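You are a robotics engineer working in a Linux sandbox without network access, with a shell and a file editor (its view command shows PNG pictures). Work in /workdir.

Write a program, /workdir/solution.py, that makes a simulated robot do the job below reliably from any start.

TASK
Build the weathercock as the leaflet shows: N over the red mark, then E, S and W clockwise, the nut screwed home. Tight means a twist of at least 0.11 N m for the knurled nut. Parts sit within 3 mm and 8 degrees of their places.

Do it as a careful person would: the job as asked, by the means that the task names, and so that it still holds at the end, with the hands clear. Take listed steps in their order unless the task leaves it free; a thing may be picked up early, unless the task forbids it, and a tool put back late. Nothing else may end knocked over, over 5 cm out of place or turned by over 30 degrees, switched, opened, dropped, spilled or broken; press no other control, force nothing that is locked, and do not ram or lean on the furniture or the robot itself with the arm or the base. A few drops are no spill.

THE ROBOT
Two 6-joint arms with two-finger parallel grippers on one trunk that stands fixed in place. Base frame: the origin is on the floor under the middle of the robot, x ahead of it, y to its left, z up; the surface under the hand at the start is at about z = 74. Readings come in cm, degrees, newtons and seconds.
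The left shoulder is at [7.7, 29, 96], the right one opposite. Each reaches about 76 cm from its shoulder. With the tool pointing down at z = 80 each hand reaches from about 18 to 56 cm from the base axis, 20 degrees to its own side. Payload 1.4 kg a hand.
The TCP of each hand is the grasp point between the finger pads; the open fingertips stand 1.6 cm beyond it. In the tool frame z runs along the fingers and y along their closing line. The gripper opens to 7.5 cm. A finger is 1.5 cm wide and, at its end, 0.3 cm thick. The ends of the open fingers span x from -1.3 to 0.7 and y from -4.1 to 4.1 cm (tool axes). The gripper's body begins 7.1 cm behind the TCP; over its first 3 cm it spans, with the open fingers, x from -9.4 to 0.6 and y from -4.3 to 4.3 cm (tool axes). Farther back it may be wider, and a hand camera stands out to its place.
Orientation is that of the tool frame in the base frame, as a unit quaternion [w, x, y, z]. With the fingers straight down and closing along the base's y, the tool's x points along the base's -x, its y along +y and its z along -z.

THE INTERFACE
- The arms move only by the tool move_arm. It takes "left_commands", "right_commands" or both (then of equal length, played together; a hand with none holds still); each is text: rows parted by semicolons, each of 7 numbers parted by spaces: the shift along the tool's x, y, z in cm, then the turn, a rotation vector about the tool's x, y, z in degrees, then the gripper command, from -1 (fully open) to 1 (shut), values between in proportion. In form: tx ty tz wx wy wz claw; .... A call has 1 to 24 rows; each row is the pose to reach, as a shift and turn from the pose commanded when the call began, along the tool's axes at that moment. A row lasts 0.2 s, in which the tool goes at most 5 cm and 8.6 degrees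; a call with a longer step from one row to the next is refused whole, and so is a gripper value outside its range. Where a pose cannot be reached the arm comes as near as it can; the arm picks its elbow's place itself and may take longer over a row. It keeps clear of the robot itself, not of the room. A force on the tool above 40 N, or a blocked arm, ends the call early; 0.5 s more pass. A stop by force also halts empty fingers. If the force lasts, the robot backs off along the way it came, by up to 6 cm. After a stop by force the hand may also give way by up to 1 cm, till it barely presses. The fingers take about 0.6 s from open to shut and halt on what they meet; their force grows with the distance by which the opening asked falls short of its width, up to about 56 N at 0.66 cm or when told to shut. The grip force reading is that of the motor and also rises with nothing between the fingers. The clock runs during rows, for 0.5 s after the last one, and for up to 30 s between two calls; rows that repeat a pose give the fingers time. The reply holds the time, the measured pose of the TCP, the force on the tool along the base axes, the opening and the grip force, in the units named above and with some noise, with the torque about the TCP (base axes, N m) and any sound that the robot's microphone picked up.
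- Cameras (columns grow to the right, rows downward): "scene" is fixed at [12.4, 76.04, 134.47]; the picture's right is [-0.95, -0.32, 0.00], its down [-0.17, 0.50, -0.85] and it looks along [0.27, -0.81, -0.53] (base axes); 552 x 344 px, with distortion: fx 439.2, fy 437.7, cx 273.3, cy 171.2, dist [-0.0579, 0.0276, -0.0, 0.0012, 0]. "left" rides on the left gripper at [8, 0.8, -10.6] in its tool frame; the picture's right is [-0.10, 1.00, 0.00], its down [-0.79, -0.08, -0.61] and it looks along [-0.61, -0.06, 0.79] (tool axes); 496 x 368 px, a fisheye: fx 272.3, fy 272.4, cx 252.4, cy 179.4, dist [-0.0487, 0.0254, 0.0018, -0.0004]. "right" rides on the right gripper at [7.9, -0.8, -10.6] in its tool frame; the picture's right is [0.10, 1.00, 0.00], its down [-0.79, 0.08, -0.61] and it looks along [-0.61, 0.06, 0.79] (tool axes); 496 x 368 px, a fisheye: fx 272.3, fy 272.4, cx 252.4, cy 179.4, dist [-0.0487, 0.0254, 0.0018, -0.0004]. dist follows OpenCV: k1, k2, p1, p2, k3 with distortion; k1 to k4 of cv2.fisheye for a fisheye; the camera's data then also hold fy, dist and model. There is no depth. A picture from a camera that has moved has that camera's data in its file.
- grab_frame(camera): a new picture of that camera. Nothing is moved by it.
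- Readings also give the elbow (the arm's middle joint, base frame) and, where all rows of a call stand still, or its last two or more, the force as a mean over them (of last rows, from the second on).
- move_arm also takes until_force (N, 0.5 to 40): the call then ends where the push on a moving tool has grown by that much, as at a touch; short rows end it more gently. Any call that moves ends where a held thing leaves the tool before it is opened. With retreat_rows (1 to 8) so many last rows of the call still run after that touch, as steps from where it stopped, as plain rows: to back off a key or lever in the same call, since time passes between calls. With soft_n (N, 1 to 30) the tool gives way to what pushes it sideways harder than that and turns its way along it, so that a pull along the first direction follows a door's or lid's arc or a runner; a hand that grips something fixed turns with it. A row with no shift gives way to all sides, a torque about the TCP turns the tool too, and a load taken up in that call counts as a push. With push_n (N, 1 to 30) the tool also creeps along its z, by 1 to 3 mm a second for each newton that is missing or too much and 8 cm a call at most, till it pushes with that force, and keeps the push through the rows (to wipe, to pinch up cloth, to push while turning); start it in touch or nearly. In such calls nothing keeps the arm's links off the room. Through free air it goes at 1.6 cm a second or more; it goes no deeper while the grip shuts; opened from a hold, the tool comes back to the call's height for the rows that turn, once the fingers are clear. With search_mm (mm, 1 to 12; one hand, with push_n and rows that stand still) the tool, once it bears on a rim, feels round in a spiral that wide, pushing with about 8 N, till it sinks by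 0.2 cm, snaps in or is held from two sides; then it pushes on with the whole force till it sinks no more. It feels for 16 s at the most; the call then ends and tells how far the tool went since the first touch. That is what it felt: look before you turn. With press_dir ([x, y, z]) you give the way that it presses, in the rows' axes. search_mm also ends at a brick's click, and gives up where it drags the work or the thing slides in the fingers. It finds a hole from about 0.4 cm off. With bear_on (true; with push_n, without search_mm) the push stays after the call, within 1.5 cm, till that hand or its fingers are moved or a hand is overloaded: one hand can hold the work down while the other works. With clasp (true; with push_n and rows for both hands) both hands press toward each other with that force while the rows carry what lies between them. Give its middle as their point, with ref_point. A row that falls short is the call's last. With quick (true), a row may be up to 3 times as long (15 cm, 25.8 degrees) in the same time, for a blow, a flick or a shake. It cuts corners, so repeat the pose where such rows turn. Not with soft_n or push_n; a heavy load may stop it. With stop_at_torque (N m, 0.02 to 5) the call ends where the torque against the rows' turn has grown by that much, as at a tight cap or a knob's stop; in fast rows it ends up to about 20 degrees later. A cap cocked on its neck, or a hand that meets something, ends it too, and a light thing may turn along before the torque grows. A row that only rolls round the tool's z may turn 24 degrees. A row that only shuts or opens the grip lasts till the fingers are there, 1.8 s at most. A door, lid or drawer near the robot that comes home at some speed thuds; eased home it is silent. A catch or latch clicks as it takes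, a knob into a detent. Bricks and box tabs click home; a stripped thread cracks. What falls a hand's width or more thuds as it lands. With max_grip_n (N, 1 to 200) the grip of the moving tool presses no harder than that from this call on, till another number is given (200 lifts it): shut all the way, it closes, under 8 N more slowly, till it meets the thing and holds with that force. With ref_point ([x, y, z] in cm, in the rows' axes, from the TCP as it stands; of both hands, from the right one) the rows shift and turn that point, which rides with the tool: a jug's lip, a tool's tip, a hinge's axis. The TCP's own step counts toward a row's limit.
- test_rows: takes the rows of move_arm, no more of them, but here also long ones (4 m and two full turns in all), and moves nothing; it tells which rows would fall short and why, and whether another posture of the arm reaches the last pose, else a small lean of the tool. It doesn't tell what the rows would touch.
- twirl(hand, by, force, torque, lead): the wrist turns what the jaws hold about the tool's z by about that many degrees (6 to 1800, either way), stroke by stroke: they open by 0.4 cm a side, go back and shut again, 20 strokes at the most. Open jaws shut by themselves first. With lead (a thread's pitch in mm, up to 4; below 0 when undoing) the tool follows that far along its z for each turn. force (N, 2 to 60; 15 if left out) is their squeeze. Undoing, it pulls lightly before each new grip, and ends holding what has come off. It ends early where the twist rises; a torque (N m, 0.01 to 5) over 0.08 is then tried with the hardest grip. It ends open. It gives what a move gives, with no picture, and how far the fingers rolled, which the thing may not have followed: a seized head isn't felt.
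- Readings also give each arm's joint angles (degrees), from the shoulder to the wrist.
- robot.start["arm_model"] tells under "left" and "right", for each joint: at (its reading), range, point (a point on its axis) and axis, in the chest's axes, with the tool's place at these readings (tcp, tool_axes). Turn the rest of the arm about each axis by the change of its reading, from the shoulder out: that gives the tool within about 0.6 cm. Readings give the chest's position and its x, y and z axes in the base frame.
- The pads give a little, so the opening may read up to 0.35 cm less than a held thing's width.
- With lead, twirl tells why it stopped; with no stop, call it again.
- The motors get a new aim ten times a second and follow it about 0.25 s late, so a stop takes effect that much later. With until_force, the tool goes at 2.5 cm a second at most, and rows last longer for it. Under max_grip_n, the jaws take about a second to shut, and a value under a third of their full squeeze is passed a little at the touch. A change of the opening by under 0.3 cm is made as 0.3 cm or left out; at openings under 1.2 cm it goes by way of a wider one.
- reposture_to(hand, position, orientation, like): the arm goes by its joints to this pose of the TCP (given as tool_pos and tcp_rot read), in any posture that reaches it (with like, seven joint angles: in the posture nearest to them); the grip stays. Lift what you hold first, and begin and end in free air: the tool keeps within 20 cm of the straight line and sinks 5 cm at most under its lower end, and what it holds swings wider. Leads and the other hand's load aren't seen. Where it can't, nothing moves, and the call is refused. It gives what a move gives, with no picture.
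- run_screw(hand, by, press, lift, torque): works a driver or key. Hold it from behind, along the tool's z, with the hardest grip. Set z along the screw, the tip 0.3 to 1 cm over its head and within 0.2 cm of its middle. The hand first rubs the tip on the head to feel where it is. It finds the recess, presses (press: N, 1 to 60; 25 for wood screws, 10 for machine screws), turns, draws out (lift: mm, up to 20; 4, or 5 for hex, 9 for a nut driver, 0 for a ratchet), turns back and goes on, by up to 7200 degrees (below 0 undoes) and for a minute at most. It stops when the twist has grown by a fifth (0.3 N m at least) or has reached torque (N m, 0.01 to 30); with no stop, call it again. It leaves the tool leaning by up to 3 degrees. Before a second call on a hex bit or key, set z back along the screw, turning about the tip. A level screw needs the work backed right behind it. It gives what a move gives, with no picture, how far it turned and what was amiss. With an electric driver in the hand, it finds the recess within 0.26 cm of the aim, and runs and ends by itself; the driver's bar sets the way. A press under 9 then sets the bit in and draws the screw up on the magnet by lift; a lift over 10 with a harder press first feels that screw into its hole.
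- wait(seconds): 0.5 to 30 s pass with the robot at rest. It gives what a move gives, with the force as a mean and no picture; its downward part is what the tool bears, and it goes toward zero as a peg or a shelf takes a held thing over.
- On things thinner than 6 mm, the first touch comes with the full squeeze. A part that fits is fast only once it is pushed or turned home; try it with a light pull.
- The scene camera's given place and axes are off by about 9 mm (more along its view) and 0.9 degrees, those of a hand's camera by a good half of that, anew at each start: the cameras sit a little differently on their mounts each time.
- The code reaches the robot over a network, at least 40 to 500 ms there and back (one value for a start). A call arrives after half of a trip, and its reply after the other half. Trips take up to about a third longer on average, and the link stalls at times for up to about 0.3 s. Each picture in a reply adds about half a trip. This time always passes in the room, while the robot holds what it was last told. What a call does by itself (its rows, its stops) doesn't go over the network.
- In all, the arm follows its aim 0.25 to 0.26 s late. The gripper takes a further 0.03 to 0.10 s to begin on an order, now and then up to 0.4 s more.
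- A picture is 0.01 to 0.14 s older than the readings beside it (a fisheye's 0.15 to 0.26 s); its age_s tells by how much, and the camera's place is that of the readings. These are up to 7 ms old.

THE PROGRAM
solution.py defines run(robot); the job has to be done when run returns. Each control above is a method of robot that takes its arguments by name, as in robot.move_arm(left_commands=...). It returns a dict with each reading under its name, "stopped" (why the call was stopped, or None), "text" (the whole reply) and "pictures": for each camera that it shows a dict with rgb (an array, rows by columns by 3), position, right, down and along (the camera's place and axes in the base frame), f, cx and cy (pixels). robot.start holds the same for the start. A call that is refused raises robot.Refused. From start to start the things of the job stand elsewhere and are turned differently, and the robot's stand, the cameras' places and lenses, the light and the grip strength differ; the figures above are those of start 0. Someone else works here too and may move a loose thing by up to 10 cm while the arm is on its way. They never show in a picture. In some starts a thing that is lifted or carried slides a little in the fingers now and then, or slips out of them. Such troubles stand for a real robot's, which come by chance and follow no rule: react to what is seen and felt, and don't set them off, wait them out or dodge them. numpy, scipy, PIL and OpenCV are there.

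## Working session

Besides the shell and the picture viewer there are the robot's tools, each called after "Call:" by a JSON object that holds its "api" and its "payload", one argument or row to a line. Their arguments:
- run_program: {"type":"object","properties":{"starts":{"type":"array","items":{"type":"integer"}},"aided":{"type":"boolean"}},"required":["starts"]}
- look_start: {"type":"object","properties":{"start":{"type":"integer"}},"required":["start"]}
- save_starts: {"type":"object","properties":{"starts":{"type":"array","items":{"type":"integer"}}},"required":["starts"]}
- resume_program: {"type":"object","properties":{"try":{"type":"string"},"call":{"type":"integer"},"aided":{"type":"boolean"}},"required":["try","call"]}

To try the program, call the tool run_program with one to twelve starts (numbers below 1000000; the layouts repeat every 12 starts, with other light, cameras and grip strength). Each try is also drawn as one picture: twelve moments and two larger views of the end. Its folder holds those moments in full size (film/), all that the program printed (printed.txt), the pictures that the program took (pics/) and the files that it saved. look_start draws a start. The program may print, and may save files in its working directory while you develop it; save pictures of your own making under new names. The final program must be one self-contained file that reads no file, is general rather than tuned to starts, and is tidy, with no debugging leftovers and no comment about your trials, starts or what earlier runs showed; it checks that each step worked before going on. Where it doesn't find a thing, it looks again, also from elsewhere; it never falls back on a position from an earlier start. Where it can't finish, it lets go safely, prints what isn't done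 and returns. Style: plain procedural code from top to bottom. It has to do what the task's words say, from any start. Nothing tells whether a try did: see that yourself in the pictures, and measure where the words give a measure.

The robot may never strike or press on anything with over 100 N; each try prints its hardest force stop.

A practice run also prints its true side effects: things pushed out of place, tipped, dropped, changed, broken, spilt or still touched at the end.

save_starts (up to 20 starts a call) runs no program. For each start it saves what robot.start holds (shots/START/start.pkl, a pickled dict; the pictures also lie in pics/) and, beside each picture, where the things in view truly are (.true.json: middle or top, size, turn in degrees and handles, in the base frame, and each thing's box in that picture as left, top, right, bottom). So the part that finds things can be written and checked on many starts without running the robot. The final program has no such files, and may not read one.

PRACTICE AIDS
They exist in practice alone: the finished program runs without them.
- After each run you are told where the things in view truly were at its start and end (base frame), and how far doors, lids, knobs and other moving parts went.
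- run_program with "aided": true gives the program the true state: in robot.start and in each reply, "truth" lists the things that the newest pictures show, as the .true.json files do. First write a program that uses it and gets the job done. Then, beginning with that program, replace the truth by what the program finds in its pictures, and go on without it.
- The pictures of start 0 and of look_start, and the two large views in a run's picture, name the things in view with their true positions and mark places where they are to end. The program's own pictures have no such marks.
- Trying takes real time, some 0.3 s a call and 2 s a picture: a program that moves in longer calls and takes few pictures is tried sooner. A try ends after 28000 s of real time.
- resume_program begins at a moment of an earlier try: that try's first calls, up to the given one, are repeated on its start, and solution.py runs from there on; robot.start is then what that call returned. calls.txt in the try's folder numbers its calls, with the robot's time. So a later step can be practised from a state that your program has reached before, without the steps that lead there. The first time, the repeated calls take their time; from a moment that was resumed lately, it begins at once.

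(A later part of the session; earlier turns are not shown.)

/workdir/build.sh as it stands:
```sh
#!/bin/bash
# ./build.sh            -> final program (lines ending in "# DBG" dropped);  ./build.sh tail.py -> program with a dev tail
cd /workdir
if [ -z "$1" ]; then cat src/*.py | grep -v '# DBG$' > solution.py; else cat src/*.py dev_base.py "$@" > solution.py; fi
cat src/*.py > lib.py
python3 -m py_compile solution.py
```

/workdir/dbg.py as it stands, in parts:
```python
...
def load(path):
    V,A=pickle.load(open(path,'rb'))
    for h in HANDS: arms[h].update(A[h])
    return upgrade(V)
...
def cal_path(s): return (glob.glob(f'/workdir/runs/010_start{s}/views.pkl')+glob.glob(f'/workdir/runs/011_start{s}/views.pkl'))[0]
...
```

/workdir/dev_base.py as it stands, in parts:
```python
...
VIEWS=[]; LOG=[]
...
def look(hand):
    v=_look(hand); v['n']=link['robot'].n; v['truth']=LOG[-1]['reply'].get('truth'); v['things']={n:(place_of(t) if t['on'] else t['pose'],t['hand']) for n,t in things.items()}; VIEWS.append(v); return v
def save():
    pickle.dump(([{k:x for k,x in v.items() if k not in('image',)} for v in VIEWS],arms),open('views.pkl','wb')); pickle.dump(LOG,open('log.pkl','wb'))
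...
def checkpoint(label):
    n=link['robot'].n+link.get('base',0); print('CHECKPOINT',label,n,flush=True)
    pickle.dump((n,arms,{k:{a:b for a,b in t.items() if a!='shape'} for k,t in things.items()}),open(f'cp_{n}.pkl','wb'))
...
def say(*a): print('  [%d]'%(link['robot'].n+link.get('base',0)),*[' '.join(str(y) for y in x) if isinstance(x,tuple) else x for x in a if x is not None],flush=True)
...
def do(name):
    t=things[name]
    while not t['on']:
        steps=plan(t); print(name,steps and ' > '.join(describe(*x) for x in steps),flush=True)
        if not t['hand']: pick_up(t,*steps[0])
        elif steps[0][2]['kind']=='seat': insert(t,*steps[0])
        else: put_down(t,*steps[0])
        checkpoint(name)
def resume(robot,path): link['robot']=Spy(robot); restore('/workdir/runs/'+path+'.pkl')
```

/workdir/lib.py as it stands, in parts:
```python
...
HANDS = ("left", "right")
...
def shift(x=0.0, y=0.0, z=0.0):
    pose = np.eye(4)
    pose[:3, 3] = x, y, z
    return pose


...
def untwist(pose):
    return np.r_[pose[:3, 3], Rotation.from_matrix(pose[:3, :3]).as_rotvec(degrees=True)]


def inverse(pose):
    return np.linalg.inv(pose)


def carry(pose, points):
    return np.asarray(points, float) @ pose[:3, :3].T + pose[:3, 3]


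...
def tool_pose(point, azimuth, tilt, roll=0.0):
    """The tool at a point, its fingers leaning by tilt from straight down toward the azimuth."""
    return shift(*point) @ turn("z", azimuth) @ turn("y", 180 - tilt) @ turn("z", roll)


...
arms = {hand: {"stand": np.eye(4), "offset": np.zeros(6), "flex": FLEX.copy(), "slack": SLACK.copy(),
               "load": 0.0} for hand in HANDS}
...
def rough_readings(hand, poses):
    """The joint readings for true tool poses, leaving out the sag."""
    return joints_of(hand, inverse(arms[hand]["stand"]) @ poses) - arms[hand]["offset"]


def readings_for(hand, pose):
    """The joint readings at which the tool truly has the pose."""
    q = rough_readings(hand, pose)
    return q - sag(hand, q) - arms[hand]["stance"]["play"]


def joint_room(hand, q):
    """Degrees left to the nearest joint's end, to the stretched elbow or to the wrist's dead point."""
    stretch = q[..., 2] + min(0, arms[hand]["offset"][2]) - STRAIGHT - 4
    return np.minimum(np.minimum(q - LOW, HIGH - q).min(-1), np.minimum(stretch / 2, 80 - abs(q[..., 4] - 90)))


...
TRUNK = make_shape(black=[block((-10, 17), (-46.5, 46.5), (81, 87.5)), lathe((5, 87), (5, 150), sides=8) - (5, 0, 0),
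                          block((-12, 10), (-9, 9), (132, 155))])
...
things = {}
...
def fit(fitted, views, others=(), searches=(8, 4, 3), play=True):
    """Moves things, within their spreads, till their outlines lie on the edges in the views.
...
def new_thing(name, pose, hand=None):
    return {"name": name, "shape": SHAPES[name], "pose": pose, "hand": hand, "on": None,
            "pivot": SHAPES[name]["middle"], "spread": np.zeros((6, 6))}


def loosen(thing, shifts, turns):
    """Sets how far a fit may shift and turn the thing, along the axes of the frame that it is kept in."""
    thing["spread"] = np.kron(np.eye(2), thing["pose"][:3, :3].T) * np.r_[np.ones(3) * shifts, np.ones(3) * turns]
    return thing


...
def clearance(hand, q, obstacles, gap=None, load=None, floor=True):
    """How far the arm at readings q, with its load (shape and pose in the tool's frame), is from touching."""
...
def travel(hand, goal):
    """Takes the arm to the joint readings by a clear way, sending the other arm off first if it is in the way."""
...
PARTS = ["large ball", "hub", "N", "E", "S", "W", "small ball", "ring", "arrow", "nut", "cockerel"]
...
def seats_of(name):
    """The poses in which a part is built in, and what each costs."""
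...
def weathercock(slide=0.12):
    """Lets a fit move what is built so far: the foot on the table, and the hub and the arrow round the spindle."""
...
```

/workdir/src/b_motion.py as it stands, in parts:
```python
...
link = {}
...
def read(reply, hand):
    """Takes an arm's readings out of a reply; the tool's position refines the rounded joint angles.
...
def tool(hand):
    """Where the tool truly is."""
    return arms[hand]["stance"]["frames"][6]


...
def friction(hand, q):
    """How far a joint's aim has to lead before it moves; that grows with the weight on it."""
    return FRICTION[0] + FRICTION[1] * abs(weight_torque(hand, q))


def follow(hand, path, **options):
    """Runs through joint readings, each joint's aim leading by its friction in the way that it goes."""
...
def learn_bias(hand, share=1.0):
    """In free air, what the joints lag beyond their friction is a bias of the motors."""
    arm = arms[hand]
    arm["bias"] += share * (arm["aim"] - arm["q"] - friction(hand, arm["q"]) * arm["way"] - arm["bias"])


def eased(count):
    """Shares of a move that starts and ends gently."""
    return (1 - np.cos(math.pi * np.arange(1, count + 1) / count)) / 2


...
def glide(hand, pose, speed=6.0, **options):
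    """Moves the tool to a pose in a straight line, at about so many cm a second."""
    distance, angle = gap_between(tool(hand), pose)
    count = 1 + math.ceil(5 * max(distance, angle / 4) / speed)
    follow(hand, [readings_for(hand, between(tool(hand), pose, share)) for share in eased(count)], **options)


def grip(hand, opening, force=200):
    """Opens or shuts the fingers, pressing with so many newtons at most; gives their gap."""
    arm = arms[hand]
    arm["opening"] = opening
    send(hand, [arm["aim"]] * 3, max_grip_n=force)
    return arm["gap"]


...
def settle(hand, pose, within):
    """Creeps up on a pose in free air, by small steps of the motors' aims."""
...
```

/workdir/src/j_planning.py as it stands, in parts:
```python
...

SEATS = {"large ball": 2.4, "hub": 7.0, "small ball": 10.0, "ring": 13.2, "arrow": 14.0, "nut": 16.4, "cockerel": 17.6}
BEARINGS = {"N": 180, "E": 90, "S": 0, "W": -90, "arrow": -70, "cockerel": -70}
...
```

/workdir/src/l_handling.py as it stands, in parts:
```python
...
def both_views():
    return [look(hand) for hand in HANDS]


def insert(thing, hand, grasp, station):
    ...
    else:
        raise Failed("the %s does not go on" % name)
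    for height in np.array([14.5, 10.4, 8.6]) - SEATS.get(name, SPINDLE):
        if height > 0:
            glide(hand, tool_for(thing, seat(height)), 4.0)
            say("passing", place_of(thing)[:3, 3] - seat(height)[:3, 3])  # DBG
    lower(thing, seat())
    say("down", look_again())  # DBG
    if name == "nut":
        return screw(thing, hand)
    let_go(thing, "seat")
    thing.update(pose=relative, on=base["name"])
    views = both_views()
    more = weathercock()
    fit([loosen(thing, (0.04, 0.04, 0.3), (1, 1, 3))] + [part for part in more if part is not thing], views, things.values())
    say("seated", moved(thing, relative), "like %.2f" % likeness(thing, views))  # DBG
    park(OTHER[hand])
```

View /workdir/v/layouts.png

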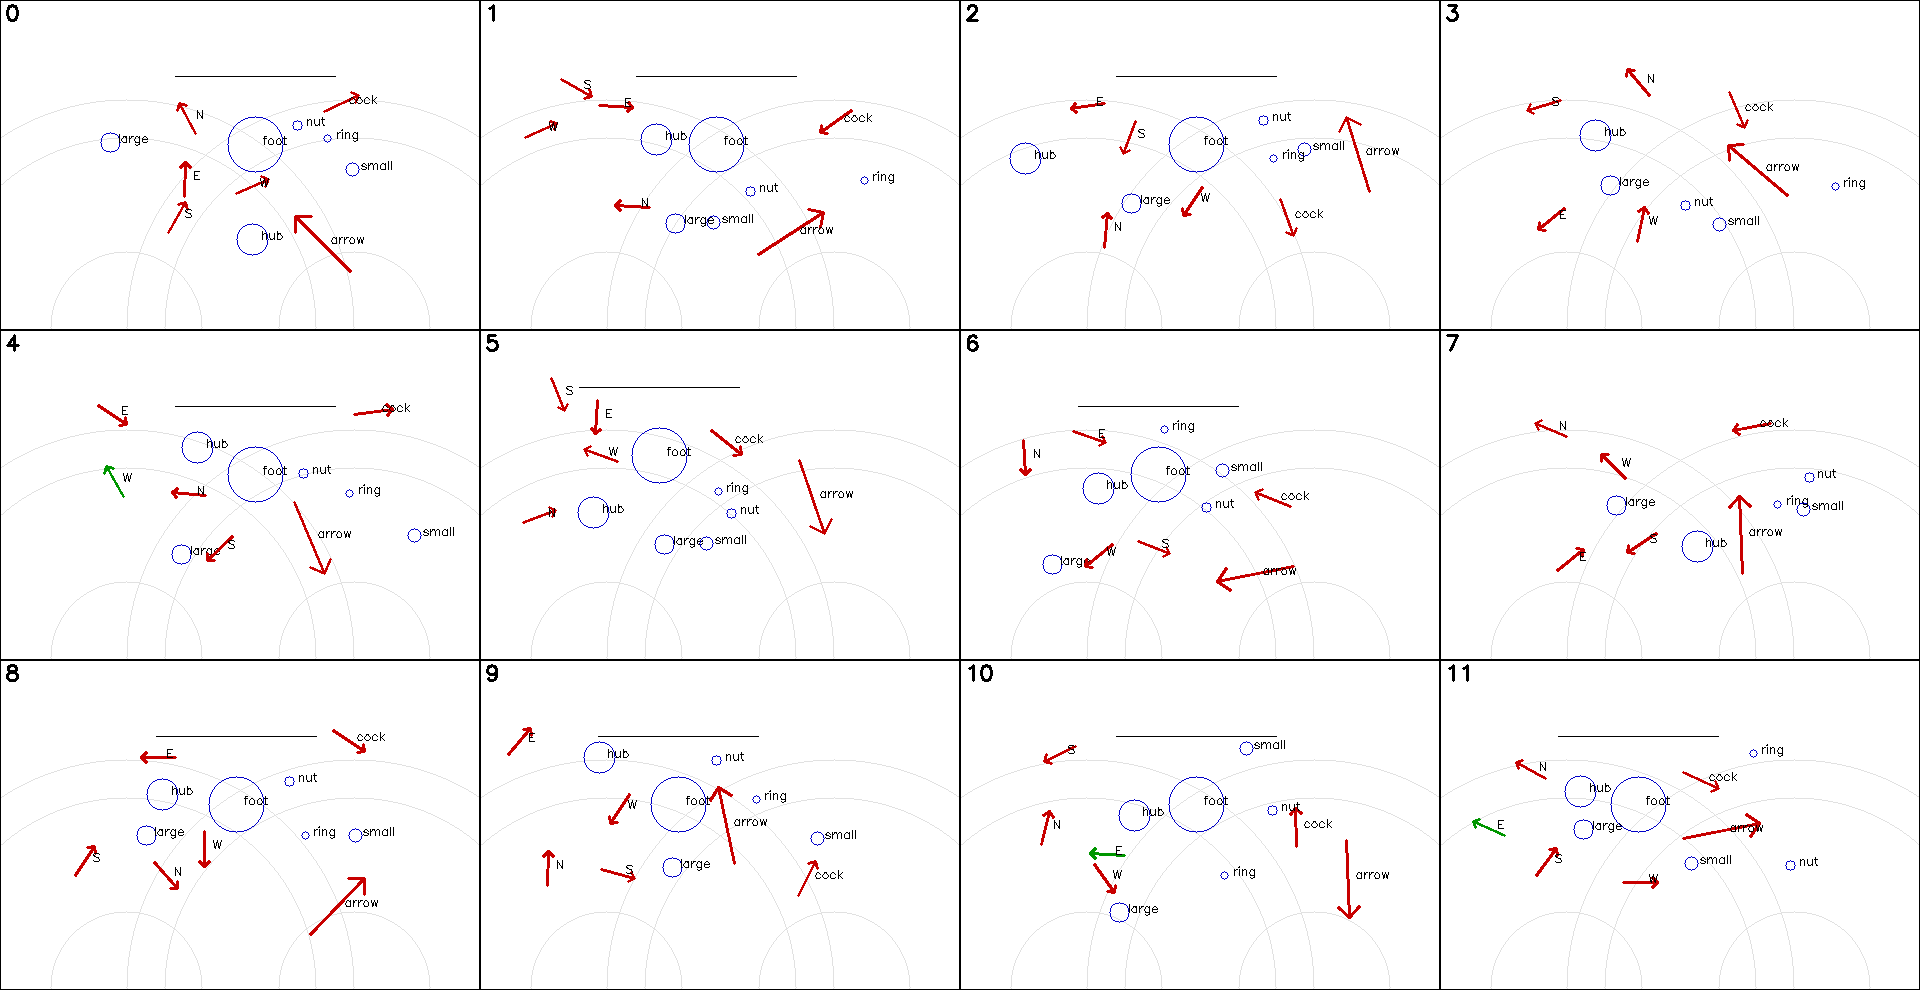

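```bash
cd /workdir; cat > t15.py <<'E'
from dbg import *
import sys
for s in (0,5,6):
    V=load(cal_path(s)); things.clear(); things.update({n:new_thing(n,T) for n,T in pickle.load(open(f'v/found{s}.pkl','rb')).items()})
    for n in PARTS[:-1]: things[n]['pose']=seats_of(n)[0][0]
    obs=[(t['shape'],t['pose']) for t in things.values()]+[(TRUNK,np.eye(4))]
    c=carry(things['nut']['pose'],(0,0,.7)); print('layout',s,c)
    for h in HANDS:
      for roll in (0,180):
        for tilt in (25,35,45,55,65,75,85):
            row=''
            for az in range(-180,180,10):
                T=tool_pose(c,az,tilt,roll)@shift(-.05,0,-.7); q=rough_readings(h,T); r=joint_room(h,q)
                row+='.' if r<4 else 'x' if clearance(h,q,obs,4.5)<.4 else str(min(9,int(r/4)))
            print(h[0],roll,tilt,row)
E
./build.sh; python3 t15.py
```

```text
layout 0 [52.6  -4.97 91.15]
l 0 25 ....................................
l 0 35 ...........1233332..................
l 0 45 ..........3566666543................
l 0 55 .........467888887753...............
l 0 65 ........2679999999875...............
l 0 75 ........24699999998531..............
l 0 85 .........35877x778741...............
l 180 25 ....................................
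l 180 35 ....................1...............
l 180 45 ........x...........1...............
l 180 55 ........x...........................
l 180 65 ........x............x..............
l 180 75 .....................x..............
l 180 85 ....................................
r 0 25 ................1233444332..........
r 0 35 ...............3456677666542........
r 0 45 ..............256788999887641.......
r 0 55 ..............368999999998752.......
r 0 65 ..............457999999997533.......
r 0 75 ..............23589999998631........
r 0 85 ...............147654445652.........
r 180 25 ..............2............31.......
r 180 35 ..............3............32.......
r 180 45 ..............x............x3.......
r 180 55 ..............x............xx.......
r 180 65 ..............x............xx.......
r 180 75 ..............x.....................
r 180 85 ....................................
layout 5 [57.72 14.84 91.15]
l 0 25 .............12233221...............
l 0 35 ...........245566665542.............
l 0 45 ..........25678888877642............
l 0 55 ..........46899999998763............
l 0 65 ..........45799999999754............
l 0 75 ..........13689999998531............
l 0 85 ...........257x65567741.............
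l 180 25 ..........2...........11............
l 180 35 ..........2...........13............
l 180 45 ..........x...........14............
l 180 55 .........xx............4............
l 180 65 .........xx............x............
l 180 75 .......................x............
l 180 85 ....................................
r 0 25 ....................................
r 0 35 ....................................
r 0 45 ....................................
r 0 55 .....................111............
r 0 65 ...................2455543..........
r 0 75 ..................356676653.........
r 0 85 .................25677877653........
r 180 25 ....................................
r 180 35 ....................................
r 180 45 ....................................
r 180 55 ....................................
r 180 65 ....................................
r 180 75 ....................................
r 180 85 ....................................
layout 6 [52.27 10.71 91.17]
l 0 25 .........234555555554431............
l 0 35 ........1456778888776543............
l 0 45 ........2567899999998754............
l 0 55 ........2578999999999874............
l 0 65 ........1346899999998643............
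l 0 75 .........124799999996421............
l 0 85 ..........136544445652..............
l 180 25 ........23............34............
l 180 35 ........241...........34............
l 180 45 ........xxx...........45............
l 180 55 ........xx............35............
l 180 65 ........xx............xx............
l 180 75 .........x............xx............
l 180 85 ....................................
r 0 25 ....................................
r 0 35 ....................................
r 0 45 ...................2344432..........
r 0 55 ..................4567776542........
r 0 65 .................46788988764........
r 0 75 ................3578999999752.......
r 0 85 ................14698777896x1.......
r 180 25 ....................................
r 180 35 ....................................
r 180 45 ....................................
r 180 55 ....................................
r 180 65 ....................................
r 180 75 ....................................
r 180 85 ....................................
```

```bash
cd /workdir; python3 - <<'E'
import re
p='src/j_planning.py'; s=open(p).read()
s=s.replace('"nut": 16.4,','"nut": 17.3,'); open(p,'w').write(s)
p='src/l_handling.py'; s=open(p).read()
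s=s.replace('''    if name == "nut":
        return screw(thing, hand)
''',''); open(p,'w').write(s)
E
cat >> dev_base.py <<'E'
def truth(name):
    from layouts import SHORT
    long={'large':'large ball','small':'small ball','cock':'cockerel'}
    for t in link['robot'].truth or []:
        if long.get(SHORT.get(t['name']),SHORT.get(t['name']))==name: return (t['centre'],t['yaw'],t['tilt'],t['foot_top_z'])
import sys; sys.path.append('/workdir')
E
cat > d_a.py <<'E'
def run(robot):
    resume(robot,'019_start0/cp_426')
    try:
        do('nut'); both_views(); print(truth('nut'))
        for v in VIEWS[-8:]: print([(t['centre'],t['yaw'],t['tilt']) for t in v['truth'] if 'nut' in t['name']])
    finally: save()
E
./build.sh d_a.py
```

```text
(no output)
```

Call:
{"api": "resume_program", "payload": {
  "try": "019_start0",
  "call": 426,
  "aided": true
}}

```text
start 0: the program ran to its end; ended at 1100 s after 34 calls; force stops 0; side effects: none; picture: runs/020_start0/film.png
truly, at the start (base frame, cm): large copper ball middle [54.5, 34.2, 76.3], turned -177.0 degrees; compass hub middle [29.0, -3.4, 75.5], turned -35.0 degrees; north arm middle [60.9, 13.8, 74.6], turned 27.0 degrees; east arm middle [44.9, 14.4, 74.6], turned -1.0 degrees; south arm middle [34.9, 16.6, 74.6], turned -29.0 degrees; west arm middle [43.0, -3.2, 74.6], turned -67.0 degrees; small copper ball middle [47.5, -29.6, 75.6], turned 73.0 degrees; bearing ring middle [55.6, -23.0, 74.4], turned -138.0 degrees; wind arrow middle [27.9, -21.9, 75.2], turned 45.0 degrees; copper cockerel middle [64.9, -26.6, 79.1], turned -64.0 degrees; knurled nut middle [59.1, -15.2, 74.6], turned -43.0 degrees; weathercock foot middle [54.0, -4.0, 83.8], turned -90.0 degrees
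truly, at the end (base frame, cm): large copper ball middle [54.0, -4.1, 78.7], turned -179.0 degrees; compass hub middle [54.0, -4.0, 82.5], turned -2.0 degrees; north arm middle [47.2, -3.7, 83.0], turned 178.0 degrees; east arm middle [54.3, 2.7, 83.0], turned 88.0 degrees; south arm middle [60.8, -4.3, 83.0], turned -2.0 degrees; west arm middle [53.7, -10.9, 83.1], turned -92.0 degrees; small copper ball middle [54.0, -4.0, 85.6], turned 140.0 degrees; bearing ring middle [54.0, -4.0, 87.6], turned -80.0 degrees; wind arrow middle [53.9, -4.0, 89.2], turned -70.0 degrees; copper cockerel middle [64.9, -26.6, 79.1], turned -64.0 degrees; knurled nut middle [54.0, -4.0, 91.9], turned -82.0 degrees; weathercock foot middle [54.0, -4.0, 83.8], turned -90.0 degrees; leaflet middle [81.8, -5.8, 87.3], turned -87.0 degrees
nut r start t54 az70 p0.7 c3.0 r29 > r seat t54 az31 p0.7 c3.0 r43
  [429] seen 5.0 [ 0.   -0.11 -0.02] [-0.1  0.2  0.2] s0.85/67 like 0.91
  [431] seen 2.0 [-0.03 -0.04 -0.02] [-0.3  0.3  0.3] s0.87/144 like 0.86
  [435] off [-0.05  0.02  0.02 -0.18  0.51  0.14] gap 2.5 2.8 [-0.04  0.01  0.06]
  [437] in hand 2.5 [-0.01 -0.    0.14] [ 0.3  3.4 -0.2] s0.73/69
CHECKPOINT nut 437
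nut r seat t57 az32 p0.7 c3.0 r44
  [443] in hand 2.5 [-0.08 -0.02  0.07] [ 0.5 -1.9 -0.5] s0.89/67 [ 0.04 -0.01 -0.03] [ 0.   0.  -0.1] s0.72/1108 [ 0.01 -0.01  0.02] [0.  0.  0.1] s0.77/533 [-0.01  0.03  0.  ] [ 0.  -0.   0.2] s0.65/396
  [446] over [ 0.25 -0.09  0.6 ]
  [449] in hand 2.5 [ 0.03 -0.01 -0.05] [ 0.1 -0.3  0.1] s0.87/76 [-0.07  0.01 -0.01] [-0.   0.  -0.1] s0.73/1352 [ 0.01 -0.01 -0.01] [0.  0.  0.1] s0.77/711 [0.01 0.02 0.  ] [0. 0. 0.] s0.66/431
  [449] entered [ 0.19  0.05 -0.4 ]
  [450] lower [0.15 0.16 1.78] 1.3 [-4.2, -1.5, 9.4]
  [452] in hand 2.5 [ 0.01 -0.02  0.01] [0.2 0.6 0. ] s0.80/78 [ 0.03  0.04 -0.04] [-0.  -0.  -0.1] s0.74/1343 [-0. -0. -0.] [0.  0.  0.1] s0.77/706 [ 0.    0.01 -0.  ] [-0.   0.   0.2] s0.67/429
  [452] down [0.2  0.04 1.88]
  [456] seated [ 0.02 -0.   -0.07] [-0.1  0.3  0.1] s0.87/111 like 0.88
CHECKPOINT nut 458
([54.0, -4.0, 91.9], -82.0, 0, [91.3, 92.5])
[([54.1, -4.0, 93.9], -82.0, 2)]
[([54.1, -4.0, 93.9], -82.0, 2)]
[([54.1, -3.9, 93.9], -81.0, 3)]
[([54.1, -3.9, 93.9], -81.0, 3)]
[([54.0, -4.0, 91.9], -82.0, 0)]
[([54.0, -4.0, 91.9], -82.0, 0)]
[([54.0, -4.0, 91.9], -82.0, 0)]
[([54.0, -4.0, 91.9], -82.0, 0)]
```

```bash
cd /workdir; ls runs | tail -3; ls runs/020_start0 | head -20; grep -n "SEATS =" src/j_planning.py; tail -8 dev_base.py
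cat > d_a.py <<'E'
def nut_tool(azimuth, height):
    return tool_pose(carry(things['foot']['pose'],(0,0,height+0.7)),azimuth,55)@shift(-.05,0,-.7)
def arc(hand,a,b,height,speed=35):
    count=2+math.ceil(5*abs(b-a)/speed)
    follow(hand,[readings_for(hand,nut_tool(a+(b-a)*s,height)) for s in eased(count)])
def show(label,hand,a,height):
    r=arms[hand]['reply']; arm=arms[hand]
    miss=tool(hand)[:3,3]-nut_tool(a,height)[:3,3]
    say(label,'miss',miss,untwist(tool(hand)@inverse(nut_tool(a,height)))[3:].round(1),'gap',arm['gap'],r[hand+'_gripper_force'],'F',r[hand+'_contact_force'],'T',r[hand+'_torque'],'lag',(arm['aim']-arm['q']-arm['bias']-friction(hand,arm['q'])*arm['way']),r.get('sound',''))
def run(robot):
    resume(robot,'020_start0/cp_458'); hand='right'; nut=things['nut']
    try:
        A,B=100,-20
        for k in range(4):
            h=nut['pose'][2,3]
            arms[hand]['opening']=4.6
            if k==0:
                travel(hand,readings_for(hand,nut_tool(A,h)@shift(0,0,-5))); glide(hand,nut_tool(A,h),3.0)
            learn_bias(hand,.5); show('open',hand,A,h)
            settle(hand,nut_tool(A,h),.1); show('settled',hand,A,h)
            grip(hand,0.0,8); show('shut',hand,A,h)
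            for a,b in ((A,60),(60,20),(20,B)):
                arc(hand,a,b,h); show('arc',hand,b,h)
            grip(hand,4.6); show('opened',hand,B,h)
            v=[look(hand)]; print(truth('nut'),truth('foot'),truth('arrow'))
            arc(hand,B,A,h,50); v.append(look(hand))
            before=nut['pose']; nut['pivot']=np.zeros(3)
            fit([loosen(nut,(.02,.02,.1),0)]+weathercock(),v,things.values()); print(nut['pose'][:3,3],nut['support'],things['foot']['pose'][:3,3])
        checkpoint('strokes')
    finally: save()
E
./build.sh d_a.py
```

```text
018_start0
019_start0
020_start0
calls.txt
cp_437.pkl
cp_458.pkl
film
film.png
log.pkl
pics
printed.txt
solution.py
views.pkl
3:SEATS = {"large ball": 2.4, "hub": 7.0, "small ball": 10.0, "ring": 13.2, "arrow": 14.0, "nut": 17.3, "cockerel": 17.6}
        checkpoint(name)
def resume(robot,path): link['robot']=Spy(robot); restore('/workdir/runs/'+path+'.pkl')
def truth(name):
    from layouts import SHORT
    long={'large':'large ball','small':'small ball','cock':'cockerel'}
    for t in link['robot'].truth or []:
        if long.get(SHORT.get(t['name']),SHORT.get(t['name']))==name: return (t['centre'],t['yaw'],t['tilt'],t['foot_top_z'])
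import sys; sys.path.append('/workdir')
```

Call:
{"api": "resume_program", "payload": {
  "try": "020_start0",
  "call": 458,
  "aided": true
}}

```text
start 0: the program crashed; ended at 1112 s after 3 calls; force stops 1, the hardest at 40 N; side effects: none; picture: runs/021_start0/film.png
truly, at the start (base frame, cm): large copper ball middle [54.5, 34.2, 76.3], turned -177.0 degrees; compass hub middle [29.0, -3.4, 75.5], turned -35.0 degrees; north arm middle [60.9, 13.8, 74.6], turned 27.0 degrees; east arm middle [44.9, 14.4, 74.6], turned -1.0 degrees; south arm middle [34.9, 16.6, 74.6], turned -29.0 degrees; west arm middle [43.0, -3.2, 74.6], turned -67.0 degrees; small copper ball middle [47.5, -29.6, 75.6], turned 73.0 degrees; bearing ring middle [55.6, -23.0, 74.4], turned -138.0 degrees; wind arrow middle [27.9, -21.9, 75.2], turned 45.0 degrees; copper cockerel middle [64.9, -26.6, 79.1], turned -64.0 degrees; knurled nut middle [59.1, -15.2, 74.6], turned -43.0 degrees; weathercock foot middle [54.0, -4.0, 83.8], turned -90.0 degrees
truly, at the end (base frame, cm): large copper ball middle [54.0, -4.1, 78.7], turned -179.0 degrees; compass hub middle [54.0, -4.0, 82.5], turned -2.0 degrees; north arm middle [47.2, -3.7, 83.0], turned 178.0 degrees; east arm middle [54.3, 2.7, 83.0], turned 88.0 degrees; south arm middle [60.8, -4.3, 83.0], turned -2.0 degrees; west arm middle [53.7, -10.9, 83.1], turned -92.0 degrees; small copper ball middle [54.0, -4.0, 85.6], turned 140.0 degrees; bearing ring middle [54.0, -4.0, 87.6], turned -80.0 degrees; wind arrow middle [53.9, -4.0, 89.2], turned -70.0 degrees; copper cockerel middle [64.9, -26.6, 79.1], turned -64.0 degrees; knurled nut middle [54.0, -4.0, 91.9], turned -82.0 degrees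; weathercock foot middle [54.0, -4.0, 83.8], turned -90.0 degrees; leaflet middle [81.8, -5.8, 87.3], turned -87.0 degrees
!! call 3 stopped in row 2 (right hand): the force on the tool passed its limit at 40 N (the readings are from after the stop); the commanded pose is now the measured one []
Traceback (most recent call last):
  File "solution.py", line 1757, in run
    travel(hand,readings_for(hand,nut_tool(A,h)@shift(0,0,-5))); glide(hand,nut_tool(A,h),3.0)
    ~~~~~~^^^^^^^^^^^^^^^^^^^^^^^^^^^^^^^^^^^^^^^^^^^^^^^^^^^^^
  File "solution.py", line 896, in travel
    follow(hand, path)
    ~~~~~~^^^^^^^^^^^^
  File "solution.py", line 280, in follow
    send(hand, aims + aims[-1:], **options)
    ~~~~^^^^^^^^^^^^^^^^^^^^^^^^^^^^^^^^^^^
  File "solution.py", line 255, in send
    raise Failed("the %s arm did not get there (%s)" % (hand, reply["stopped"] or "out of reach"))
<run_path>.Failed: the right arm did not get there (stopped in row 2 (right hand): the force on the tool passed its limit at 40 N (the readings are from after the stop); the commanded pose is now the measured one)
```

```bash
cd /workdir; python3 - <<'E'
import pickle,numpy as np
np.set_printoptions(precision=1,suppress=True,linewidth=200)
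L=pickle.load(open('runs/021_start0/log.pkl','rb'))
for e in L:
    r=e['reply']; print(e['n'],e['aims']['right'],r['time'],r['right_joint angles'],r['right_tool_pos'],r['right_contact_force'],r['right_torque'],len(e['kw']['right_commands'].split(';')))
print(L[-1]['reply']['text']); print(L[-1]['kw'])
from lib import *
n,A,T=pickle.load(open('runs/020_start0/cp_458.pkl','rb'))
for h in HANDS: arms[h].update(A[h])
def nut_tool(azimuth, height):
    return tool_pose(carry(T['foot']['pose'],(0,0,height+0.7)),azimuth,55)@shift(-.05,0,-.7)
print(T['nut']['pose'], T['foot']['pose'])
for a in (100,90,60,20,-20): print(a,readings_for('right',nut_tool(a,17.3)),readings_for('right',nut_tool(a,17.3)@shift(0,0,-5)))
E
```

```text
1 [ 26.4   9.6 112.   -1.3  81.8  -4.3] 1105.4 [21.9, 32.2, 0.0, 68.1, 37.6, 58.6, -42.2] [54.15, -4.02, 100.53] [-6.5, -0.5, -3.1] [0.04, -0.02, -0.09] 24
2 [ 21.8  32.9  67.4  38.1  58.4 -42.6] 1111.0 [12.1, 60.3, 0.0, 26.6, 72.2, 34.1, -86.0] [58.44, -7.17, 97.27] [-21.4, 0.2, -9.1] [0.19, -1.1, -0.05] 24
3 [ 11.8  64.3  19.2  87.7  33.5 -86.7] 1112.1 [12.2, 62.9, 0.0, 28.8, 70.6, 34.0, -86.5] [58.45, -7.09, 93.85] [7.3, 0.8, 0.7] [0.0, -0.12, 0.04] 5
time: 1112.1
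left_tool_pos: [27.48, 44.85, 101.83]
left_tcp_rot: [0.208, -0.291, 0.932, 0.063]
left_contact_force: [0.6, -0.4, 0.7]
left_torque: [0.03, -0.01, -0.03]
left_finger_gap: 1.46
left_gripper_force: 0.1
left_joint angles: [-34.9, -15.4, 0.0, 110.0, 60.2, 89.7, 0.0]
left_elbow: [1.91, 27.1, 121.48]
right_tool_pos: [58.45, -7.09, 93.85]
right_tcp_rot: [-0.389, 0.709, -0.513, -0.287]
right_contact_force: [7.3, 0.8, 0.7]
right_torque: [0.0, -0.12, 0.04]
right_finger_gap: 4.58
right_gripper_force: 0.0
right_joint angles: [12.2, 62.9, 0.0, 28.8, 70.6, 34.0, -86.5]
right_elbow: [30.9, -24.59, 108.01]
right joints allow a turn about the tool's z of: [0.0, -30.0]
chest position: [0.0, 0.01, 96.0]
chest axes: [[1.0, 0.0, 0.0], [0.0, 1.0, 0.0], [0.0, 0.0, 1.0]]
stops so far: 1, the hardest at 40 N
stopped in row 2 (right hand): the force on the tool passed its limit at 40 N (the readings are from after the stop); the commanded pose is now the measured one
{'right_commands': '0.2502 -0.5789 0.0472 0.5760 -0.8447 -2.1542 -0.2267; 0.9632 -0.6843 0.4117 0.2902 -1.4725 -2.6717 -0.2267; 1.4850 -0.6985 0.6866 0.0221 -1.8757 -2.8399 -0.2267; 1.6636 -0.7018 0.7805 -0.0670 -2.0153 -2.8970 -0.2267; 1.6636 -0.7018 0.7805 -0.0670 -2.0153 -2.8970 -0.2267'}
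[[ 0.9 -0.5  0.   0. ]
 [ 0.5  0.9  0.  -0. ]
 [-0.   0.   1.  17.2]
 [ 0.   0.   0.   1. ]] [[ 1.  -0.   0.  52.5]
 [ 0.   1.  -0.  -4.8]
 [-0.   0.   1.  74.2]
 [ 0.   0.   0.   1. ]]
100 [ 15.9  58.9  36.1  72.2  32.3 -82.8] [ 11.3  66.8  14.4  92.8  32.  -90.8]
90 [ 16.4  44.9  62.7  45.9  35.1 -65.9] [ 11.7  44.1  57.2  58.3  33.6 -73.3]
60 [ 20.5  27.5  95.6   4.3  55.5 -28.2] [ 16.8  19.5 100.    9.7  52.9 -31.2]
20 [ 30.8  22.9 104.1  -6.3  96.    3.5] [ 32.   12.5 111.1  -2.7  96.9   4.2]
-20 [ 39.4  34.9  81.5  22.9 132.   41.3] [ 43.9  30.1  81.9  31.3 134.5  46.7]
```

View /workdir/runs/021_start0/film.png

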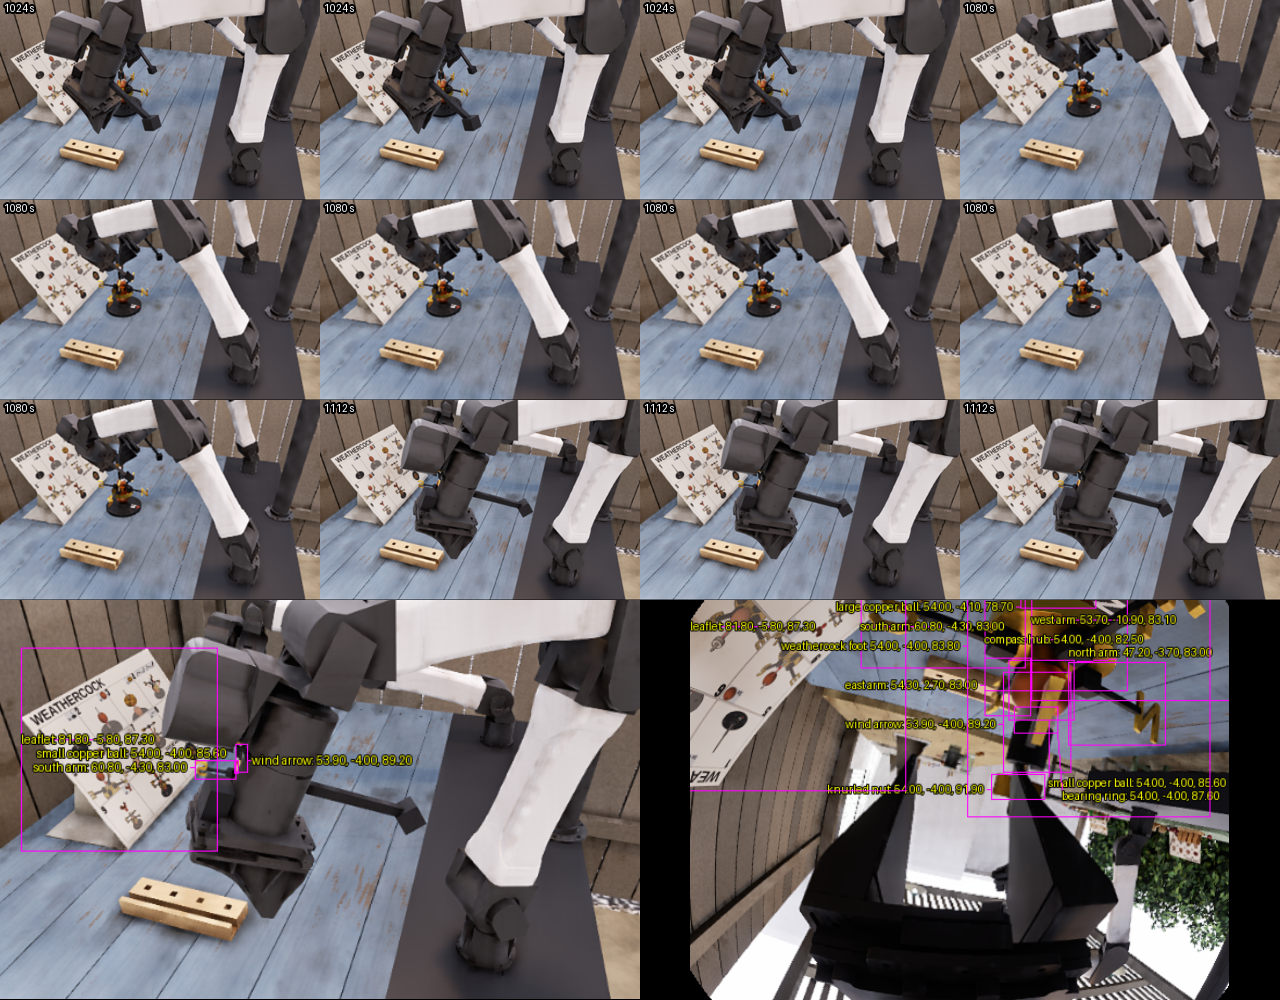

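```bash
cd /workdir; sed -i 's/A,B=100,-20/A,B=80,-25/; s/travel(hand,readings_for(hand,nut_tool(A,h)@shift(0,0,-5))); glide(hand,nut_tool(A,h),3.0)/glide(hand,nut_tool(30,h)@shift(0,0,-5)); glide(hand,nut_tool(30,h),3.0); arc(hand,30,A,h)/; s/((A,60),(60,20),(20,B))/((A,45),(45,10),(10,B))/' d_a.py; ./build.sh d_a.py
```

```text
(no output)
```

Call:
{"api": "resume_program", "payload": {
  "try": "020_start0",
  "call": 458,
  "aided": true
}}

```text
start 0: the program ran to its end; ended at 1193 s after 42 calls; force stops 0; side effects: none; picture: runs/022_start0/film.png
truly, at the start (base frame, cm): large copper ball middle [54.5, 34.2, 76.3], turned -177.0 degrees; compass hub middle [29.0, -3.4, 75.5], turned -35.0 degrees; north arm middle [60.9, 13.8, 74.6], turned 27.0 degrees; east arm middle [44.9, 14.4, 74.6], turned -1.0 degrees; south arm middle [34.9, 16.6, 74.6], turned -29.0 degrees; west arm middle [43.0, -3.2, 74.6], turned -67.0 degrees; small copper ball middle [47.5, -29.6, 75.6], turned 73.0 degrees; bearing ring middle [55.6, -23.0, 74.4], turned -138.0 degrees; wind arrow middle [27.9, -21.9, 75.2], turned 45.0 degrees; copper cockerel middle [64.9, -26.6, 79.1], turned -64.0 degrees; knurled nut middle [59.1, -15.2, 74.6], turned -43.0 degrees; weathercock foot middle [54.0, -4.0, 83.8], turned -90.0 degrees
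truly, at the end (base frame, cm): large copper ball middle [54.0, -4.1, 78.7], turned -179.0 degrees; compass hub middle [54.0, -4.0, 82.5], turned -2.0 degrees; north arm middle [47.2, -3.7, 83.0], turned 178.0 degrees; east arm middle [54.3, 2.7, 83.0], turned 88.0 degrees; south arm middle [60.8, -4.3, 83.0], turned -2.0 degrees; west arm middle [53.7, -10.9, 83.1], turned -92.0 degrees; small copper ball middle [54.0, -4.0, 85.6], turned 140.0 degrees; bearing ring middle [54.0, -4.0, 87.6], turned -80.0 degrees; wind arrow middle [54.0, -4.0, 89.2], turned -69.0 degrees; copper cockerel middle [64.9, -26.6, 79.1], turned -64.0 degrees; knurled nut middle [54.0, -4.0, 91.8], turned -117.0 degrees; weathercock foot middle [54.0, -4.0, 83.8], turned -90.0 degrees; leaflet middle [81.8, -5.8, 87.3], turned -87.0 degrees
 -0.2] gap 4.58 0.0 F [-5.5, 0.3, -1.2] T [-0.03, -0.06, -0.06] lag [-0.01 -0.01 -0.12  0.14  0.01 -0.14] 
  [484] settled miss [-0.04  0.02 -0.08] [ 0.1  0.2 -0.2] gap 4.58 0.0 F [-5.5, 0.3, -1.2] T [-0.03, -0.06, -0.06] lag [-0.01 -0.01 -0.12  0.14  0.01 -0.14] 
  [485] shut miss [-0.   -0.02 -0.07] [ 0.1 -0.1  0.1] gap 2.74 7.2 F [-1.3, 1.0, -0.3] T [-0.05, -0.01, -0.04] lag [ 0.06 -0.   -0.13  0.13  0.13  0.36] 
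  [486] arc miss [-0.03 -0.01  0.02] [ 0.1 -0.2  0.6] gap 2.74 7.3 F [4.6, 1.1, -1.0] T [-0.07, -0.05, 0.06] lag [ 0.14  0.06 -0.18  0.22  0.57  0.42] 
  [487] arc miss [-0.11  0.08 -0.12] [0.3 0.  0.3] gap 2.74 6.2 F [-2.9, -2.8, -0.1] T [0.04, -0.09, 0.09] lag [-0.02  0.1  -0.48  0.5   0.36 -0.08] 
  [488] arc miss [-0.11  0.13 -0.12] [0.3 0.2 0.4] gap 2.71 5.7 F [-2.0, -3.0, 0.4] T [0.14, 0.02, 0.09] lag [-0.07  0.16 -0.41  0.34  0.46  0.12] 
  [489] opened miss [-0.05  0.06 -0.09] [0.1 0.  0.1] gap 4.63 0.0 F [-3.7, -4.5, 0.0] T [0.06, 0.02, 0.08] lag [-0.07  0.02 -0.22  0.23  0.08  0.01] 
([54.0, -4.0, 91.8], -13.0, 0, [91.2, 92.4]) ([54.0, -4.0, 83.8], -90.0, 0, [74.0, 93.6]) ([54.0, -4.0, 89.2], -69.0, 1, [87.9, 90.5])
[ 0.    0.02 17.1 ] 0.8718255410087175 [52.55 -5.02 74.13]
  [492] open miss [-0.04 -0.01 -0.  ] [-0.2 -0.1  0.1] gap 4.63 0.1 F [-5.1, 0.0, -1.0] T [-0.02, -0.01, -0.05] lag [-0.03  0.01 -0.03 -0.05 -0.06  0.15] 
  [492] settled miss [-0.04 -0.01 -0.  ] [-0.2 -0.1  0.1] gap 4.63 0.1 F [-5.1, 0.0, -1.0] T [-0.02, -0.01, -0.05] lag [-0.03  0.01 -0.03 -0.05 -0.06  0.15] 
  [493] shut miss [-0.   -0.06  0.02] [-0.   0.   0.1] gap 2.76 6.3 F [-4.5, -0.9, 0.6] T [-0.04, -0.16, -0.08] lag [ 0.1  -0.05  0.05 -0.08  0.15  0.04] 
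  [494] arc miss [-0.07 -0.05  0.16] [0.  0.1 0.4] gap 2.76 7.0 F [6.0, 2.5, 0.0] T [-0.07, 0.07, 0.06] lag [ 0.14  0.2   0.17 -0.54  0.46  0.3 ] 
  [495] arc miss [-0.14  0.05 -0.04] [0.2 0.3 0.5] gap 2.76 7.0 F [-3.3, -2.6, 0.0] T [0.05, -0.07, 0.1] lag [ 0.06  0.19 -0.24 -0.03  0.66  0.11] 
  [496] arc miss [-0.14  0.14 -0.04] [0.5 0.3 0.5] gap 2.76 6.9 F [-2.3, -3.4, 0.6] T [-0.02, 0.03, 0.04] lag [-0.02  0.41 -0.59  0.45  0.77  0.2 ] 
  [497] opened miss [-0.06  0.07 -0.02] [ 0.1 -0.   0.3] gap 4.56 0.1 F [-2.9, -3.8, -1.0] T [0.01, 0.03, 0.09] lag [-0.07  0.18 -0.36  0.4   0.17  0.19] 
([54.0, -4.0, 91.8], -117.0, 0, [91.2, 92.4]) ([54.0, -4.0, 83.8], -90.0, 0, [74.0, 93.6]) ([54.0, -4.0, 89.2], -69.0, 1, [87.9, 90.5])
[ 0.    0.02 17.06] 0.8429804365355865 [52.57 -5.02 74.13]
CHECKPOINT strokes 500
```

```bash
cd /workdir; cut -c1-200 runs/022_start0/printed.txt | head -24
```

```text
  [461] open miss [-0.15 -0.01 -0.27] [-0.3  0.5  0.2] gap 4.58 0.1 F [-5.2, 0.4, -1.3] T [-0.04, -0.04, -0.02] lag [-0.03 -0.15  0.06 -0.27 -0.01  0.1 ] 
  [463] settled miss [0.04 0.   0.06] [ 0.2 -0.   0.5] gap 4.58 0.0 F [-4.7, -0.7, -0.8] T [-0.04, 0.01, -0.05] lag [ 0.02 -0.2  -0.14 -0.23  0.33  0.37] 
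  [464] shut miss [0.09 0.   0.05] [ 0.2 -0.   0.4] gap 2.64 6.8 F [0.4, -0.2, 1.1] T [-0.11, 0.1, -0.05] lag [ 0.03 -0.27 -0.08 -0.14  0.31  0.27] 
  [465] arc miss [ 0.03 -0.07  0.12] [ 0.4 -0.3  0. ] gap 2.59 4.5 F [5.2, 0.7, 0.1] T [-0.06, 0.02, 0.1] lag [ 0.17  0.24 -0.41  0.62  0.28 -0.04] 
  [466] arc miss [ 0.01 -0.   -0.04] [ 0.3 -0.   0.3] gap 2.59 4.6 F [-3.4, -2.6, -0.2] T [0.0, -0.12, 0.08] lag [ 0.15  0.09 -0.35  0.49  0.48  0.07] 
  [467] arc miss [ 0.01  0.04 -0.05] [ 0.3 -0.2  0.1] gap 2.59 4.7 F [-3.8, -4.1, -0.1] T [0.03, -0.02, 0.08] lag [ 0.01  0.19 -0.48  0.64  0.15  0.02] 
  [468] opened miss [ 0.05  0.08 -0.15] [0.1 0.1 0. ] gap 4.58 0.1 F [-2.5, -2.7, 0.1] T [0.02, 0.01, 0.06] lag [-0.01 -0.29  0.19  0.04  0.07 -0.08] 
([54.0, -4.0, 91.9], 179.0, 0, [91.3, 92.5]) ([54.0, -4.0, 83.8], -90.0, 0, [74.0, 93.6]) ([53.9, -4.0, 89.2], -69.0, 0, [87.9, 90.5])
[ 0.01  0.01 17.16] 0.8663373683508697 [52.51 -4.94 74.16]
  [471] open miss [-0.12  0.25 -0.02] [0.  0.  0.3] gap 4.58 0.0 F [-5.3, -1.3, -0.7] T [-0.02, -0.07, -0.08] lag [-0.04 -0.09 -0.    0.    0.08  0.  ] 
  [476] settled miss [-0.04 -0.03  0.06] [0.1 0.3 0.4] gap 4.58 0.2 F [-2.5, -0.1, 0.3] T [-0.08, 0.01, -0.02] lag [ 0.06 -0.22  0.   -0.3  -0.12  0.37] 
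  [477] shut miss [ 0.01 -0.02  0.07] [0.2 0.2 0.4] gap 2.74 7.1 F [-4.5, -0.6, 0.6] T [-0.01, -0.08, 0.0] lag [ 0.06 -0.24  0.01 -0.19 -0.13  0.37] 
  [478] arc miss [-0.05  0.01  0.09] [ 0.4 -0.1  0.3] gap 2.74 7.0 F [3.4, 1.5, 0.6] T [-0.05, -0.01, 0.08] lag [ 0.11  0.19 -0.28  0.34  0.45  0.  ] 
  [479] arc miss [-0.12  0.11 -0.02] [ 0.3 -0.3  0.5] gap 2.69 4.3 F [-1.4, -2.0, 0.0] T [0.02, -0.06, 0.06] lag [-0.04  0.31 -0.76  0.93  0.47  0.21] 
  [480] arc miss [-0.03  0.11 -0.03] [ 0.4 -0.1  0.1] gap 2.59 3.9 F [-3.7, -3.7, 0.7] T [0.08, -0.03, 0.09] lag [-0.04  0.16 -0.35  0.44  0.24 -0.05] 
  [481] opened miss [-0.01  0.11 -0.02] [ 0.4 -0.1  0.1] gap 4.58 0.0 F [-2.8, -2.9, -0.6] T [0.04, 0.02, 0.02] lag [-0.04  0.14 -0.3   0.45  0.22 -0.05] 
([54.0, -4.0, 91.8], 89.0, 0, [91.2, 92.4]) ([54.0, -4.0, 83.8], -90.0, 0, [74.0, 93.6]) ([54.0, -4.0, 89.2], -69.0, 1, [87.9, 90.5])
[ 0.01  0.01 17.13] 0.8883649514965126 [52.55 -5.   74.15]
  [484] open miss [-0.04  0.02 -0.08] [ 0.1  0.2 -0.2] gap 4.58 0.0 F [-5.5, 0.3, -1.2] T [-0.03, -0.06, -0.06] lag [-0.01 -0.01 -0.12  0.14  0.01 -0.14] 
  [484] settled miss [-0.04  0.02 -0.08] [ 0.1  0.2 -0.2] gap 4.58 0.0 F [-5.5, 0.3, -1.2] T [-0.03, -0.06, -0.06] lag [-0.01 -0.01 -0.12  0.14  0.01 -0.14] 
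  [485] shut miss [-0.   -0.02 -0.07] [ 0.1 -0.1  0.1] gap 2.74 7.2 F [-1.3, 1.0, -0.3] T [-0.05, -0.01, -0.04] lag [ 0.06 -0.   -0.13  0.13  0.13  0.36] 
  [486] arc miss [-0.03 -0.01  0.02] [ 0.1 -0.2  0.6] gap 2.74 7.3 F [4.6, 1.1, -1.0] T [-0.07, -0.05, 0.06] lag [ 0.14  0.06 -0.18  0.22  0.57  0.42] 
  [487] arc miss [-0.11  0.08 -0.12] [0.3 0.  0.3] gap 2.74 6.2 F [-2.9, -2.8, -0.1] T [0.04, -0.09, 0.09] lag [-0.02  0.1  -0.48  0.5   0.36 -0.08] 
  [488] arc miss [-0.11  0.13 -0.12] [0.3 0.2 0.4] gap 2.71 5.7 F [-2.0, -3.0, 0.4] T [0.14, 0.02, 0.09] lag [-0.07  0.16 -0.41  0.34  0.46  0.12] 
```

```bash
cd /workdir; python3 - <<'E'
s=open('d_a.py').read()
s=s[:s.index('def run')]+'''
def run(robot):
    resume(robot,'022_start0/cp_500'); hand='right'; nut=things['nut']
    try:
        A,B=80,-25
        for k in range(26):
            h=nut['pose'][2,3]
            learn_bias(hand,.5)
            settle(hand,nut_tool(A,h),.2)
            grip(hand,0.0,8)
            arc(hand,A,B,h); show('arc',hand,B,h)
            grip(hand,4.6)
            v=[look(hand)]; a=truth('nut'),truth('foot')[:2],truth('arrow')[:3]
            arc(hand,B,A,h,50); v.append(look(hand))
            fit([loosen(nut,(.02,.02,.1),0)]+weathercock(),v,things.values()); print(k,*a,'%.2f %.2f'%(nut['pose'][2,3],things['foot']['pose'][2,3]))
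            if k>12: checkpoint('strokes')
    finally: save()
'''
open('d_a.py','w').write(s)
E
./build.sh d_a.py
```

```text
(no output)
```

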